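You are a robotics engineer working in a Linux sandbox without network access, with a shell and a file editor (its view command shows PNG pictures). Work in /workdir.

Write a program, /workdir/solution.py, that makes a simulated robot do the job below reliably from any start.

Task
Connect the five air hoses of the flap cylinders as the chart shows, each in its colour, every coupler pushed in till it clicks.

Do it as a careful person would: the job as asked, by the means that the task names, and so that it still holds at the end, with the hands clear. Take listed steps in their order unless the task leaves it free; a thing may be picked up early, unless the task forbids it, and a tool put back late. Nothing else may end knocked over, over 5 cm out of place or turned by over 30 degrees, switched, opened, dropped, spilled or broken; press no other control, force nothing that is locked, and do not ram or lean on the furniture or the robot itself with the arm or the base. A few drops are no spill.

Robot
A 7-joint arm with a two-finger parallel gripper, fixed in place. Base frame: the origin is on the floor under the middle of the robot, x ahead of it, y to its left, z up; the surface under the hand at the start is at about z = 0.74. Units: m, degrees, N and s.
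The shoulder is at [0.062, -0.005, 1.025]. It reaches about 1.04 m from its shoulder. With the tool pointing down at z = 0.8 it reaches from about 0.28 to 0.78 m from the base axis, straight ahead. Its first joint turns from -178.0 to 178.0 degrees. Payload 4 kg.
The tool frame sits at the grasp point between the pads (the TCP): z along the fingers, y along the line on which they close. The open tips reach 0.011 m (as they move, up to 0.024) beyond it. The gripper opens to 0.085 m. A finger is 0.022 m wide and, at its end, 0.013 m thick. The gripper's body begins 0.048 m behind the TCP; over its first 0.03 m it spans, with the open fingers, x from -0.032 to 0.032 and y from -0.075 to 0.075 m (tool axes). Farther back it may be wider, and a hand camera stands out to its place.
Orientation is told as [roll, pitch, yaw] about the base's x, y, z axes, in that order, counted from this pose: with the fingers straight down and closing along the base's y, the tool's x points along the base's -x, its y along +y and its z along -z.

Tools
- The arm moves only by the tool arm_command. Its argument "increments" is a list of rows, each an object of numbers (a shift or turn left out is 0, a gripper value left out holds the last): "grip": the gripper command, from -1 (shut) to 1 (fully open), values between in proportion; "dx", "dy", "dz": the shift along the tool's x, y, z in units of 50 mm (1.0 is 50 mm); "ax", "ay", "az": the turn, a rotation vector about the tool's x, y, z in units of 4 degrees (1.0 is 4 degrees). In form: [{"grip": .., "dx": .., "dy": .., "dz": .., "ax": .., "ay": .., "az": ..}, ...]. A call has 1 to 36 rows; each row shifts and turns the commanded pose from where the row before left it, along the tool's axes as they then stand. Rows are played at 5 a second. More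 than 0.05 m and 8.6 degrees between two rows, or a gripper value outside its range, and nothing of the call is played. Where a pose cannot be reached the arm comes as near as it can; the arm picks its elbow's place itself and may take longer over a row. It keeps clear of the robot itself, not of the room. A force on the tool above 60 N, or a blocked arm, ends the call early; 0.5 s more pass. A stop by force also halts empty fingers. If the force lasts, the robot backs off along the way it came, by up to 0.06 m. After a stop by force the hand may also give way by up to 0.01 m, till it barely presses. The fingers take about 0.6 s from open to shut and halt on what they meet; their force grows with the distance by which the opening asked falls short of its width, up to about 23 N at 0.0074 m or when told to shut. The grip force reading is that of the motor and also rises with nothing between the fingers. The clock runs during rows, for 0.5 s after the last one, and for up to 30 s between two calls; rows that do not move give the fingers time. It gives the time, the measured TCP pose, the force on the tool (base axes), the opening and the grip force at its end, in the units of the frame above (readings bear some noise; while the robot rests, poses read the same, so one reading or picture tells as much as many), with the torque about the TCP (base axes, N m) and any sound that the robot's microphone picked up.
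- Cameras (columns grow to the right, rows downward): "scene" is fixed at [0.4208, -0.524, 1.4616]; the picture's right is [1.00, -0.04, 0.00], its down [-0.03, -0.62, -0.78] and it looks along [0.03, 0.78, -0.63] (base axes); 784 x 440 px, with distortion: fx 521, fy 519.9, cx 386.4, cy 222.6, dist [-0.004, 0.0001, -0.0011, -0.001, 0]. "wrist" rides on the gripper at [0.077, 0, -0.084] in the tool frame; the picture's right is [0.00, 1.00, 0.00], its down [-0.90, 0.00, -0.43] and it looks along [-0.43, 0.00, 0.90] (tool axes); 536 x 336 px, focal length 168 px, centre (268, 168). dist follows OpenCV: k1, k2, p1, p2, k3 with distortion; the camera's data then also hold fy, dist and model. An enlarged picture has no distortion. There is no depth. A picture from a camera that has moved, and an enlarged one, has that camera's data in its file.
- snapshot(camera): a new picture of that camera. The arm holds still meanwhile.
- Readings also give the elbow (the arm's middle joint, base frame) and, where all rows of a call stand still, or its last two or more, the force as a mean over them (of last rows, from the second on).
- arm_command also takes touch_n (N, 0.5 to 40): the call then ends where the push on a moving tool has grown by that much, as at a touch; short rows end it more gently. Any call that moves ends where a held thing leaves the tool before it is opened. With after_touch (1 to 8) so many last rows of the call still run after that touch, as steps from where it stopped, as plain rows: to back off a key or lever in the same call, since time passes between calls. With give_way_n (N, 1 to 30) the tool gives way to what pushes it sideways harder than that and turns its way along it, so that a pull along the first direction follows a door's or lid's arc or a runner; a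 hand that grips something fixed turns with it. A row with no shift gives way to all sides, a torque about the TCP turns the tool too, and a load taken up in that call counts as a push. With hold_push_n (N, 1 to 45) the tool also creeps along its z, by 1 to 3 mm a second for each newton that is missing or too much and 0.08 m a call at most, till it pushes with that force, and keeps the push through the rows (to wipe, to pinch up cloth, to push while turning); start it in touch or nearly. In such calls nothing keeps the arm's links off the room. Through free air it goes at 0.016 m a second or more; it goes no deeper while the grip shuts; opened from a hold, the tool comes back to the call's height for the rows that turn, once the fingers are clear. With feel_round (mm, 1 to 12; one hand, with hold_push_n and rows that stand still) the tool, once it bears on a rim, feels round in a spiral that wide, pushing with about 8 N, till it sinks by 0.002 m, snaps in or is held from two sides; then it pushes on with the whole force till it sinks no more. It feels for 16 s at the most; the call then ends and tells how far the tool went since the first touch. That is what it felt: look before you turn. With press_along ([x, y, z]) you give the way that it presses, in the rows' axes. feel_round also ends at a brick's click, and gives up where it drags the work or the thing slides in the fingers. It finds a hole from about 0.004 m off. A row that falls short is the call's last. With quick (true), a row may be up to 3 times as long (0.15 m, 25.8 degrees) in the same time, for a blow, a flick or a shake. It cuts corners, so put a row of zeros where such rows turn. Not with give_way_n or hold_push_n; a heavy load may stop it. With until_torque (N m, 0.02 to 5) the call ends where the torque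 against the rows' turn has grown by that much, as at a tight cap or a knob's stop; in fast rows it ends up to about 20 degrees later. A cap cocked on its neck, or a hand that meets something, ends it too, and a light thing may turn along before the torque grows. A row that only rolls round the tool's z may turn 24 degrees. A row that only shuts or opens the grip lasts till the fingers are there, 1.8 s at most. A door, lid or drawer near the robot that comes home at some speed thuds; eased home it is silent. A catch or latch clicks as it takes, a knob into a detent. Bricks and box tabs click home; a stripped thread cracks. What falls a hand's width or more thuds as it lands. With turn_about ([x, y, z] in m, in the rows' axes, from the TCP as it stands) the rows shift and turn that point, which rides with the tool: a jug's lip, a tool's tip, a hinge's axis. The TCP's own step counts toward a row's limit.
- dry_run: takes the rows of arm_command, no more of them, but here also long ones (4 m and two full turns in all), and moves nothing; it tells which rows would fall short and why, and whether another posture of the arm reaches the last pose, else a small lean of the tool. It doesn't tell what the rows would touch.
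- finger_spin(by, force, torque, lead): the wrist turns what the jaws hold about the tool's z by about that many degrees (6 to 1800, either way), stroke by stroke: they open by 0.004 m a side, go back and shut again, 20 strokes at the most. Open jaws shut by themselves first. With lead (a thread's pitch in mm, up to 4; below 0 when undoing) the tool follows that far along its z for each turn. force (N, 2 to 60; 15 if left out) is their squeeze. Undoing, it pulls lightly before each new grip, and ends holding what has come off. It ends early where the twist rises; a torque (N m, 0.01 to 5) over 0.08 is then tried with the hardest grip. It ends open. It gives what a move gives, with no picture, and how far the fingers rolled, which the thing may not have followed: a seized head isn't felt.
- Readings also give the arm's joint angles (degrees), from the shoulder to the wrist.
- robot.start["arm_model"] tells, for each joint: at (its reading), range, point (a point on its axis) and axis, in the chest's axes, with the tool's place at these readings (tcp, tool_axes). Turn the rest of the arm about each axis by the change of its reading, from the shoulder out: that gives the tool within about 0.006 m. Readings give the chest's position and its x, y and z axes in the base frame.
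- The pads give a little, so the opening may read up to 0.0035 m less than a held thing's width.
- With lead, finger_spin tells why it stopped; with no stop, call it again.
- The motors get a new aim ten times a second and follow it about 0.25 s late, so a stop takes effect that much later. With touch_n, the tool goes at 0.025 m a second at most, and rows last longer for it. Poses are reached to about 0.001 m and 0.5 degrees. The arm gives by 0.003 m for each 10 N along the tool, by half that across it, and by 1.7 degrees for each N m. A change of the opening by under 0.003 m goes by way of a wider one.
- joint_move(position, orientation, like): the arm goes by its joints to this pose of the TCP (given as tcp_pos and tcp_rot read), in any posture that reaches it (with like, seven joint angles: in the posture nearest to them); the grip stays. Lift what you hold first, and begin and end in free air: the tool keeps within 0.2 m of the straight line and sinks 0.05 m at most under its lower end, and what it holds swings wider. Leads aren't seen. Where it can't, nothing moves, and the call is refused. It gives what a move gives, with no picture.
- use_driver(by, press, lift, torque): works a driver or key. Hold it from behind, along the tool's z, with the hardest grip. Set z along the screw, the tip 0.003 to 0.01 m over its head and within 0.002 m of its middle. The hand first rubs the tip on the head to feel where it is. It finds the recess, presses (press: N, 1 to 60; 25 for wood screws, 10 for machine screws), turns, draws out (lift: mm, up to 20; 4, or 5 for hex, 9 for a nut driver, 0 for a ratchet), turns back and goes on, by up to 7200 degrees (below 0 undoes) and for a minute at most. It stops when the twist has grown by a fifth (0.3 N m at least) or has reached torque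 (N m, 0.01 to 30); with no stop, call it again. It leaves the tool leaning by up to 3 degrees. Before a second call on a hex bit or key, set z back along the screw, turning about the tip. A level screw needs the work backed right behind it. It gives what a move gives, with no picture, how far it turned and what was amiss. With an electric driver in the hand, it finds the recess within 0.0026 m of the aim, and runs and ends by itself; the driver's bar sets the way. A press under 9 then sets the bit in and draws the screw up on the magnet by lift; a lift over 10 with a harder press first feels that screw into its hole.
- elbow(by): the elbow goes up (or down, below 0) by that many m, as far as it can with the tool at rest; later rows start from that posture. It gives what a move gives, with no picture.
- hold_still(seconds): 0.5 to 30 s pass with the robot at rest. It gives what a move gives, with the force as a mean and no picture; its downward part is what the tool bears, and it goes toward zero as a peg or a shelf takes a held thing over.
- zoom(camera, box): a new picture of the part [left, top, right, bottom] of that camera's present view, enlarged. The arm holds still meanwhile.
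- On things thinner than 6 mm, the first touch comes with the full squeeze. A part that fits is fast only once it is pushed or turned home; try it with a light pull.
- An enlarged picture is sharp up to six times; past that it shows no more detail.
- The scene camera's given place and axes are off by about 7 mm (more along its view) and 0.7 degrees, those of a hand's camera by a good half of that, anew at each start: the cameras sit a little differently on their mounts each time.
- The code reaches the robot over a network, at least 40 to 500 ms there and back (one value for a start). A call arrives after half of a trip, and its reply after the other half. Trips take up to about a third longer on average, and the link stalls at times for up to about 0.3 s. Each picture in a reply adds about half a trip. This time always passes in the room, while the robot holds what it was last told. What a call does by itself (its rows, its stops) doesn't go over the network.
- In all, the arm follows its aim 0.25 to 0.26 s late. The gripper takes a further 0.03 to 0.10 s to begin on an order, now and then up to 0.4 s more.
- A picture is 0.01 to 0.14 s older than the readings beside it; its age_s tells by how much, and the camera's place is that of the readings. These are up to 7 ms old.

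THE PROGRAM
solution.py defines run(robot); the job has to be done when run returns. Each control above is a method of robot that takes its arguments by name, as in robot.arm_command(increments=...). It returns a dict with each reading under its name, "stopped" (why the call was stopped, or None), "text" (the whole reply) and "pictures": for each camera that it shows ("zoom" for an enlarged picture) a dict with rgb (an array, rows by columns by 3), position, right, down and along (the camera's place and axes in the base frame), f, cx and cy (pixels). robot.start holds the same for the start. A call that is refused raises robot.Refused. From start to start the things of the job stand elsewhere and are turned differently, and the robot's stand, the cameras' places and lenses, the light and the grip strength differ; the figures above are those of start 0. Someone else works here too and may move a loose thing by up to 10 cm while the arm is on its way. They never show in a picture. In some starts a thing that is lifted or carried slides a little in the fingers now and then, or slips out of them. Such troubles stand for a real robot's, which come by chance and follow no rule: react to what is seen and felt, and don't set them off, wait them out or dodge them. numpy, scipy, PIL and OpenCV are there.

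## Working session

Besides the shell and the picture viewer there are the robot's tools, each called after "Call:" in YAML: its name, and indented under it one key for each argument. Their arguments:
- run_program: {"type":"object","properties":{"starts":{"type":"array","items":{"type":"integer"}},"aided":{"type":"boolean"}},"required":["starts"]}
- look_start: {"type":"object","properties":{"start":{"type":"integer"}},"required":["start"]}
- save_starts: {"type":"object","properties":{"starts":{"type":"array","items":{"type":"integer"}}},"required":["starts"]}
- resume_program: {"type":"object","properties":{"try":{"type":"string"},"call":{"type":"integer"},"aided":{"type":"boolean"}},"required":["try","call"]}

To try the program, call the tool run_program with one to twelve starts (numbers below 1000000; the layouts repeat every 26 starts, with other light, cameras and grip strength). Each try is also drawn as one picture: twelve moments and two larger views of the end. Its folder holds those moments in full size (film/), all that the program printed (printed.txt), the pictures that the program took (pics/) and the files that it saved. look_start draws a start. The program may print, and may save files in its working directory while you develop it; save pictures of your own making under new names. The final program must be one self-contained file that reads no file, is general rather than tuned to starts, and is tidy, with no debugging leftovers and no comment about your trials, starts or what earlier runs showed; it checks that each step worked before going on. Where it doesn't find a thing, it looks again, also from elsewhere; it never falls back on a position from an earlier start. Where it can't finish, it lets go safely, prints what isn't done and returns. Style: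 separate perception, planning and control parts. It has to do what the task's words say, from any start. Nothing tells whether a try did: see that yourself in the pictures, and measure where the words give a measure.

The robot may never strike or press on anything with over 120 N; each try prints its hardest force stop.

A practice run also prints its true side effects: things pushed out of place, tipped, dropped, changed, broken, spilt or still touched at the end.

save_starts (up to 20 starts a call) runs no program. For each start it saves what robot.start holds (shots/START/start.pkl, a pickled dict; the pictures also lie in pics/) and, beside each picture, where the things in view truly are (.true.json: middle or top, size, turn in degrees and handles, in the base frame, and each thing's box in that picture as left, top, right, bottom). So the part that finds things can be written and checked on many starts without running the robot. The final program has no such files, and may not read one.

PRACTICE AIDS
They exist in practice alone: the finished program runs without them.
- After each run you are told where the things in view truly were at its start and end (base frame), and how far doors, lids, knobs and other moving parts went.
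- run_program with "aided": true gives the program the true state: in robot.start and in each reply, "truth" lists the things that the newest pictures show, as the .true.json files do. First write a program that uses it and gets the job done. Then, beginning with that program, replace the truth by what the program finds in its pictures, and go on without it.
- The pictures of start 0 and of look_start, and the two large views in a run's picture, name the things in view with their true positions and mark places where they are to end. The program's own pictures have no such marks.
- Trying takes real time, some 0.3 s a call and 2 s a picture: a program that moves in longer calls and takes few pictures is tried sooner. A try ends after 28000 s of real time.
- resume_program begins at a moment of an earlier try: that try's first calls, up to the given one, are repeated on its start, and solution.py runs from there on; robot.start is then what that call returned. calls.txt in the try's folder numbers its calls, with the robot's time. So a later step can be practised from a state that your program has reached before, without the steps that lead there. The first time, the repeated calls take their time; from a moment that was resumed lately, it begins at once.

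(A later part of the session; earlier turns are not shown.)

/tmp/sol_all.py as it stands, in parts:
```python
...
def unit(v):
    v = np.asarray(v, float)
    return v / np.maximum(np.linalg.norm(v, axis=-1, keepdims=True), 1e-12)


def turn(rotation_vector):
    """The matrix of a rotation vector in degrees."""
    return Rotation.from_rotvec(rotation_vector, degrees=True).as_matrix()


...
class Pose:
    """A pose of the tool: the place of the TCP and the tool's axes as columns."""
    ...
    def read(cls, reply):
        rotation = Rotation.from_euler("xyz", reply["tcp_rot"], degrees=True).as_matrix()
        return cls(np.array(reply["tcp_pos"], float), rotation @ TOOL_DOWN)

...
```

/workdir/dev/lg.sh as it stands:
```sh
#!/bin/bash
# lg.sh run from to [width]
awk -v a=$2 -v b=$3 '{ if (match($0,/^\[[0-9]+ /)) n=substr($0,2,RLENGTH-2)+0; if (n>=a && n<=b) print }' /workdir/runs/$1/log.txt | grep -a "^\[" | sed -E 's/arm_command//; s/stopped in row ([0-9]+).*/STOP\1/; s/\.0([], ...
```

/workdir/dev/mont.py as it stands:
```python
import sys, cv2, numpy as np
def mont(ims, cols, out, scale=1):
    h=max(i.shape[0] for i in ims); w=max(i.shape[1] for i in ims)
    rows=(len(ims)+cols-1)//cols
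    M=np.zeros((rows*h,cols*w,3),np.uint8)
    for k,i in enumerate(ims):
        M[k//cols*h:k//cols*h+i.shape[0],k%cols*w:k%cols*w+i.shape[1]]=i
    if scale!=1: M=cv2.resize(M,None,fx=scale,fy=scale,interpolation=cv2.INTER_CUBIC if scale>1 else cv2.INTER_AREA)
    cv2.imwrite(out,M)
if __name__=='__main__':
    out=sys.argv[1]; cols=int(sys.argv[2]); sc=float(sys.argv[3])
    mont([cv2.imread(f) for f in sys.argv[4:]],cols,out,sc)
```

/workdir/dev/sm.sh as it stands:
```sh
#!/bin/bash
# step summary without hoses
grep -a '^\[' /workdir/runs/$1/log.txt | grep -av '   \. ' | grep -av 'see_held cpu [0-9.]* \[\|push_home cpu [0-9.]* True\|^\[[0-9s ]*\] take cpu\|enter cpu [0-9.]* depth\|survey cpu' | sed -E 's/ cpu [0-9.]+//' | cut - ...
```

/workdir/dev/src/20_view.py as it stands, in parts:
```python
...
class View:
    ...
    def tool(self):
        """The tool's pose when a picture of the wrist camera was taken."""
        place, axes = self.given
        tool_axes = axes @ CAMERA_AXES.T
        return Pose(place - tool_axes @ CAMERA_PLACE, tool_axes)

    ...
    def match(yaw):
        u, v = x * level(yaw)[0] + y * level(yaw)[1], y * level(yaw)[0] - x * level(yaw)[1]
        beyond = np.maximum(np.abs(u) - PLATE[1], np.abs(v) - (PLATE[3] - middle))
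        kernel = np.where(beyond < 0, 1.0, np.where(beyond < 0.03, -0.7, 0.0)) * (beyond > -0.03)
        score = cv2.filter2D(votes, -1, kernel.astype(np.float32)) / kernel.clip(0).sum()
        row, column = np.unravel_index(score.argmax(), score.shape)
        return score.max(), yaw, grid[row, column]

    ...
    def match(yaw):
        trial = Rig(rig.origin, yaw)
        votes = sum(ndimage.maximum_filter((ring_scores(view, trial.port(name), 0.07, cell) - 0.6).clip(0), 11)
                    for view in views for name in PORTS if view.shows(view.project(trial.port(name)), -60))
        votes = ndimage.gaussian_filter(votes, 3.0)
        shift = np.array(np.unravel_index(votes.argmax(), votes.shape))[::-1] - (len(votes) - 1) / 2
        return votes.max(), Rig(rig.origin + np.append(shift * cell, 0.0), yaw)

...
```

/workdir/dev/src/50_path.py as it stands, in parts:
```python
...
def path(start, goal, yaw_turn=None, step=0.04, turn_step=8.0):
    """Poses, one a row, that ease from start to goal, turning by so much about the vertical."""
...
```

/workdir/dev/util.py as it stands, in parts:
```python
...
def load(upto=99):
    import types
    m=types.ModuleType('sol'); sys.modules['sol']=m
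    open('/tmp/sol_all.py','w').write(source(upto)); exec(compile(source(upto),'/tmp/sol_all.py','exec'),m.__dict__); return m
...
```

```bash
cd /workdir; f=($(ls runs/013_start18/pics/*zoom.png)); python3 dev/mont.py dev/a.png 4 0.7 ${f[39]} ${f[40]} ${f[51]} ${f[52]}; dev/sm.sh 013_start1 | tail -12
```

```text
[170 292s] sight_coupler moved [-0.3, 0.5, 1.7] 4.2 deg err_mm [0.0, 0.2, -0.2] tilt 90 mine 88.0
[195 331s] choose 96 plans: blue->B from [0.047, -0.055, -0.031] lean 45.0 op 0.032 tilt 33 heading 10 wind 21->11 cost 0.42 (0.00, 0.27)
[200 342s] sight_coupler moved [-1.0, 0.8, 0.7] 5.5 deg err_mm [-1.2, 0.2, 0.3] tilt 38 mine 36.7
[231 405s] choose 56 plans: yellow->right ROD from [0.37, -0.21, -0.042] lean 45.0 op 0.032 tilt 50 heading 60 wind 116->109 cost 2.51 (0.22, 0.69)
[236 414s] sight_coupler moved [0.0, -0.3, -0.2] 5.8 deg err_mm [-0.9, 0.6, 0.3] tilt 90 mine 89.2
[260 458s] choose 112 plans: yellow->right ROD from [0.367, -0.153, -0.043] lean 45.0 op 0.032 tilt 47 heading 60 wind 109->109 cost 2.01 (0.22, 0.69)
[265 466s] sight_coupler moved [0.1, 0.3, 0.1] 3.3 deg err_mm [0.1, -0.0, 0.0] tilt 90 mine 88.7
[288 499s] choose 146 plans: yellow->C from [0.088, -0.134, -0.032] lean 45.0 op 0.032 tilt 37 heading 0 wind 22->9 cost 0.42 (0.04, 0.02)
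[293 511s] sight_coupler moved [1.8, 0.1, 0.0] 10.5 deg err_mm [-1.0, -0.3, -0.4] tilt 44 mine 44.2
[325 570s] choose SETBACK no way to take a coupler and bring it to its port
[334 580s] choose SETBACK no way to take a coupler and bring it to its port
[346 597s] choose SETBACK no way to take a coupler and bring it to its port
```

View /workdir/dev/a.png

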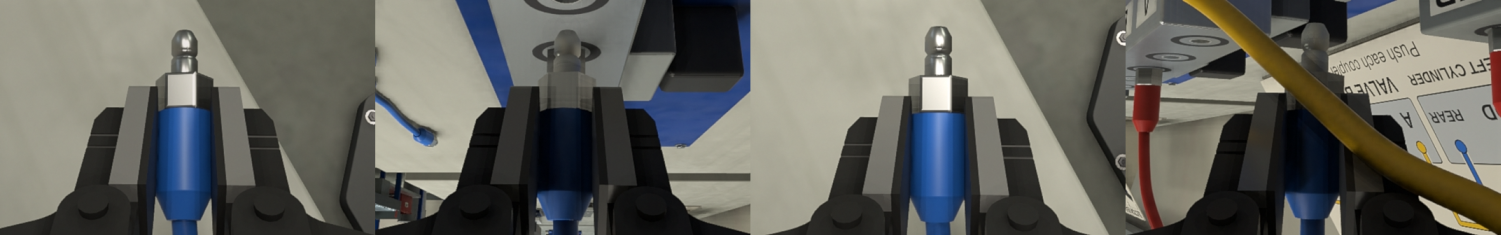

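```bash
cd /workdir; dev/lg.sh 013_start1 240 246 260 | grep -v "take\|zoom"; grep -ah "short" runs/013_*/log.txt | sed -E 's/^[^.]*\. //' | cut -c1-200 | sort | uniq -c | sort -rn | head -12; grep -ah "out of reach" runs/013_*/log.txt | wc -l;  grep -ah "dry_run" runs/013_*/log.txt | wc -l; grep -ah "heard" runs/013_*/log.txt | sed -E 's/.*heard/heard/' | sort | uniq -c; grep -ah -B1 "push_home" runs/013_*/log.txt | grep -a arm_command | sed -E 's/.* F \[[^,]*,[^,]*, ([^]]*)\].*/\1/' | sort -n | tr '\n' ' '
```

```text
[240 420s] . 1 [0.5628, -0.0061, 0.7654] [0, 44, 139] F [0.3, 0.2, -0.7] op 0.0141 j [65, 74, 68, 124, 65, -22, -144] 
[241 423s] . 8 [0.5614, -0.0038, 0.8733] [0, 44, 139] F [0.6, 1.5, 0.2] op 0.0141 j [68, 57, 76, 123, 104, -18, -169] 
[242 423s] see_held cpu 0.1 [-0.03, 0.15, 26.34] yaw/pivot [-0.21, 44.14] err_mm [0.2, 0.1, -0.6] tilt 90 mine 90.0
[243 425s] . 24 [0.6006, 0.0285, 0.8694] [-11, 19, 128] F [0.1, -0.1, -0.4] op 0.0141 j [53, 78, 105, 106, 93, -83, -176] out of reach, approached as far as the arm can: (row 6: joint 7 at its end (1 is at the shoulder); short by 0.006 m and 4.0 degrees)
[244 426s] . 36 [0.6007, 0.0295, 0.8693] [-11, 19, 128] F [-0.5, 0.7, -1] op 0.0141 j [53, 81, 108, 106, 92, -86, -176] out of reach, approached as far as the arm can: (row 1: joint 7 at its end (1 is at the shoulder); short by 0.006 m and 3.0 degrees)
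[245 431s] . 19 {'touch_n': 3.0} [0.6013, 0.0289, 0.779] [-11, 19, 128] F [0, 0.4, -0.6] op 0.0141 j [53, 89, 100, 109, 82, -81, -174] 
[246 432s] . 1 [0.6014, 0.0289, 0.7791] [-11, 19, 128] F [-0.3, -0.3, -0.7] op 0.0324 j [53, 89, 100, 109, 82, -81, -174] 
      4 dry_run would fall short: row 10 (row 10: joint 6 at its end (1 is at the shoulder); short by 0.009 m and 1.0 degrees; no clear posture reaches the last pose from here; it does with the tool turned by
      3 dry_run would fall short: row 7 (row 7: joint 6 at its end (1 is at the shoulder); short by 0.005 m and 1.0 degrees; no clear posture reaches the last pose from here; it does with the tool turned by [
      2 dry_run would fall short: row 7 (row 7: joint 6 at its end (1 is at the shoulder); short by 0.004 m and 1.0 degrees; no clear posture reaches the last pose from here; it does with the tool turned by [
      1 dry_run would fall short: row 7 (row 7: joint 6 at its end (1 is at the shoulder); short by 0.006 m and 1.0 degrees; no clear posture reaches the last pose from here; it does with the tool turned by [
      1 dry_run would fall short: row 7 (row 7: joint 1 at its end (1 is at the shoulder); short by 0.003 m and 1.0 degrees; another posture of the arm reaches the last pose)
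      1 dry_run would fall short: row 6, 7 (row 6: joint 1 at its end (1 is at the shoulder); short by 0.01 m and 2.0 degrees; another posture of the arm reaches the last pose)
      1 dry_run would fall short: row 6 (row 6: the arm would meet the robot's body; short by 0.009 m and 4.0 degrees; another posture of the arm reaches the last pose)
      1 dry_run would fall short: row 6 (row 6: joint 7 at its end (1 is at the shoulder); short by 0.007 m and 3.0 degrees; another posture of the arm reaches the last pose)
      1 dry_run would fall short: row 3, 4, 5, 6, 7 (row 3: the arm would meet the robot's body; short by 0.033 m and 6.0 degrees; another posture of the arm reaches the last pose)
      1 dry_run would fall short: row 11 (row 11: joint 6 at its end (1 is at the shoulder); short by 0.007 m and 1.0 degrees; no clear posture reaches the last pose from here; it does with the tool turned by
      1 dry_run would fall short: row 10, 11 (row 10: joint 6, 7 at its end (1 is at the shoulder); short by 0.036 m and 1.0 degrees; another posture of the arm reaches the last pose)
      1 dry_run would fall short: row 10 (row 10: joint 6 at its end (1 is at the shoulder); short by 0.01 m and 1.0 degrees; no clear posture reaches the last pose from here; it does with the tool turned by 
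3
321
      1 heard: pop
     32 heard: snap
      1 heard: thud
12.4 12.9 12.9 13.0 13.2 13.2 13.3 13.4 13.5 13.6 14.2 14.3 14.5 14.7 14.9 14.9 14.9 15.0 15.1 15.1 15.2 15.4 15.7 15.7 15.9 16.2 17.1 17.1 17.4 17.8 18.0 19.2 
```

```bash
cd /workdir/dev; head -c 600 ../runs/013_start1/calls.txt; cat > t18.py <<'E'
from util import *
import re
S=load(); R=S.Rotation
class Linkage:
    def __init__(self,start):
        m=start['arm_model']; chest=np.array(start['chest position']); ax=np.array(start['chest axes']).T
        self.at=np.array(m['at']); self.points=chest+np.array(m['point'])@ax.T; self.axes=S.unit(np.array(m['axis'])@ax.T)
        self.tool=S.Pose.read(start)
    def fk(self,q):
        Rm,t=np.eye(3),np.zeros(3); P=[];A=[]
        for p,a,T in zip(self.points,self.axes,S.turn(self.axes*(q-self.at)[:,None])):
            P.append(Rm@p+t);A.append(Rm@a); t=t+Rm@(p-T@p); Rm=Rm@T
        pose=S.Pose(Rm@self.tool.place+t,Rm@self.tool.axes); A=np.array(A)
        return pose,np.vstack([np.cross(A,pose.place-np.array(P)).T,A.T])
    def follow(self,q,poses,W=np.ones(7),lam=1e-4):
        q=np.array(q,float)
        for g in poses:
            for _ in range(3):
                p,J=self.fk(q); e=np.concatenate([g.place-p.place,R.from_matrix(g.axes@p.axes.T).as_rotvec()])
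                JW=J*W; q=q+np.degrees(W*(JW.T@np.linalg.solve(JW@JW.T+lam*np.eye(6),e)))
        return q
data=[]
for st in (0,1,4,8,12,18,21):
    L=Linkage(pickle.load(open(f'/workdir/shots/{st}/start.pkl','rb'))); prev=None
    for l in open(f'/workdir/runs/013_start{st}/log.txt'):
        m=re.match(r"\[(\d+) .*\. (arm_command|joint_move) (\d+) .*?(\[[^\]]+\]) (\[[^\]]+\]) F .* j (\[[^\]]+\])",l)
        if not m: continue
        pose=S.Pose.read({'tcp_pos':eval(m[4]),'tcp_rot':eval(m[5])}); q=np.array(eval(m[6]))
        if prev and m[2]=='arm_command' and 4<=int(m[3])<=12 and np.abs(q-prev[1]).max()>8: data.append((st,int(m[1]),L,prev[1],q))
        prev=(pose,q)
print(len(data))
errs=[]
for st,n,L,q0,q1 in data:
    a,b=L.fk(q0)[0],L.fk(q1)[0]
    q=L.follow(q0,S.path(a,b,step=0.01,turn_step=2))
    errs.append((np.abs(q-q1).max(),st,n,q0,q1,q.round()))
e=np.array([x[0] for x in errs]); print(np.percentile(e,[25,50,75,90,97]).round(1))
for x in sorted(errs,key=lambda x:-x[0])[:10]: print(*x[1:])
E
python3 t18.py
```

```text
1 3.8 s arm_command
2 10.9 s joint_move
3 11.1 s dry_run
4 15.0 s arm_command
5 15.2 s zoom
6 15.4 s dry_run
7 18.6 s arm_command
8 18.8 s zoom
9 19.0 s dry_run
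10 22.5 s arm_command
11 22.6 s zoom
12 22.9 s dry_run
13 26.3 s arm_command
14 26.4 s zoom
15 26.7 s dry_run
16 29.9 s arm_command
17 30.1 s zoom
18 30.3 s dry_run
19 32.6 s arm_command
20 32.7 s zoom
21 38.3 s dry_run
22 41.1 s arm_command
23 41.2 s zoom
24 41.7 s dry_run
25 46.3 s arm_command
26 46.5 s zoom
27 46.6 s dry_run
28 49.2 s arm_command
29 49.3 s zoom
30 49.5 s dry_run
31 51.9 s arm_command
32 52.0 s zoom
33 57.5 s dry_run279
[ 0.4  0.8  3.9 16.4 61. ]
0 60 [106. -32.  72. 115.   6.  50.   9.] [ 57.  32.  26.  47. -14. 104.   7.] [202. -38. 123.  48.  32. 107. -18.]
1 193 [101. -34.  60. 124.   4.  47.  34.] [ 59.  26.  13.  56.  -9. 100.  26.] [203. -33. 122.  57.  25. 102.   4.]
8 127 [110. -52.  64. 117.  26.  59.  22.] [ 61.  27.  36.  58. -19. 102.  43.] [189. -37. 108.  59.  32. 105.   7.]
12 206 [ 95. -32.  71. 118.  -5.  58.  85.] [ 63.  24.  34.  62. -19. 102.  70.] [191. -30. 120.  63.  19. 101.  41.]
12 140 [ 96. -38.  51. 114.  17.  65. -67.] [ 85.  33.  70.  62. -24. 105. -39.] [198. -32. 119.  62.  32. 107. -83.]
12 299 [  46.  -13.   12.  131.   40.   40. -107.] [116. -43. 104.  73.  18.  84. -53.] [  7.  35.  62.  73. -52. 103.  -1.]
1 222 [  66.   -2.   -3.  122.   41.   58. -139.] [112. -30.  96.  96.   8.  69. -61.] [ 36.  17.  62.  96. -39.  84. -14.]
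1 317 [  67.   -2.   -2.  123.   41.   58. -139.] [111. -31.  92.  96.  10.  69. -64.] [ 39.  16.  64.  96. -39.  84. -15.]
1 91 [158.  42. 106.  98. -26.  74.  86.] [102.  28. 115. 124. -56.  91. 168.] [171.   3. 159. 123. -41.  63. 146.]
18 194 [ 78.  38.  44.  48. -26. 102.  -0.] [ -0.  54. -33.  79. -21.  42. 102.] [ 24.  49.  12.  80. -62.  60. 127.]
```

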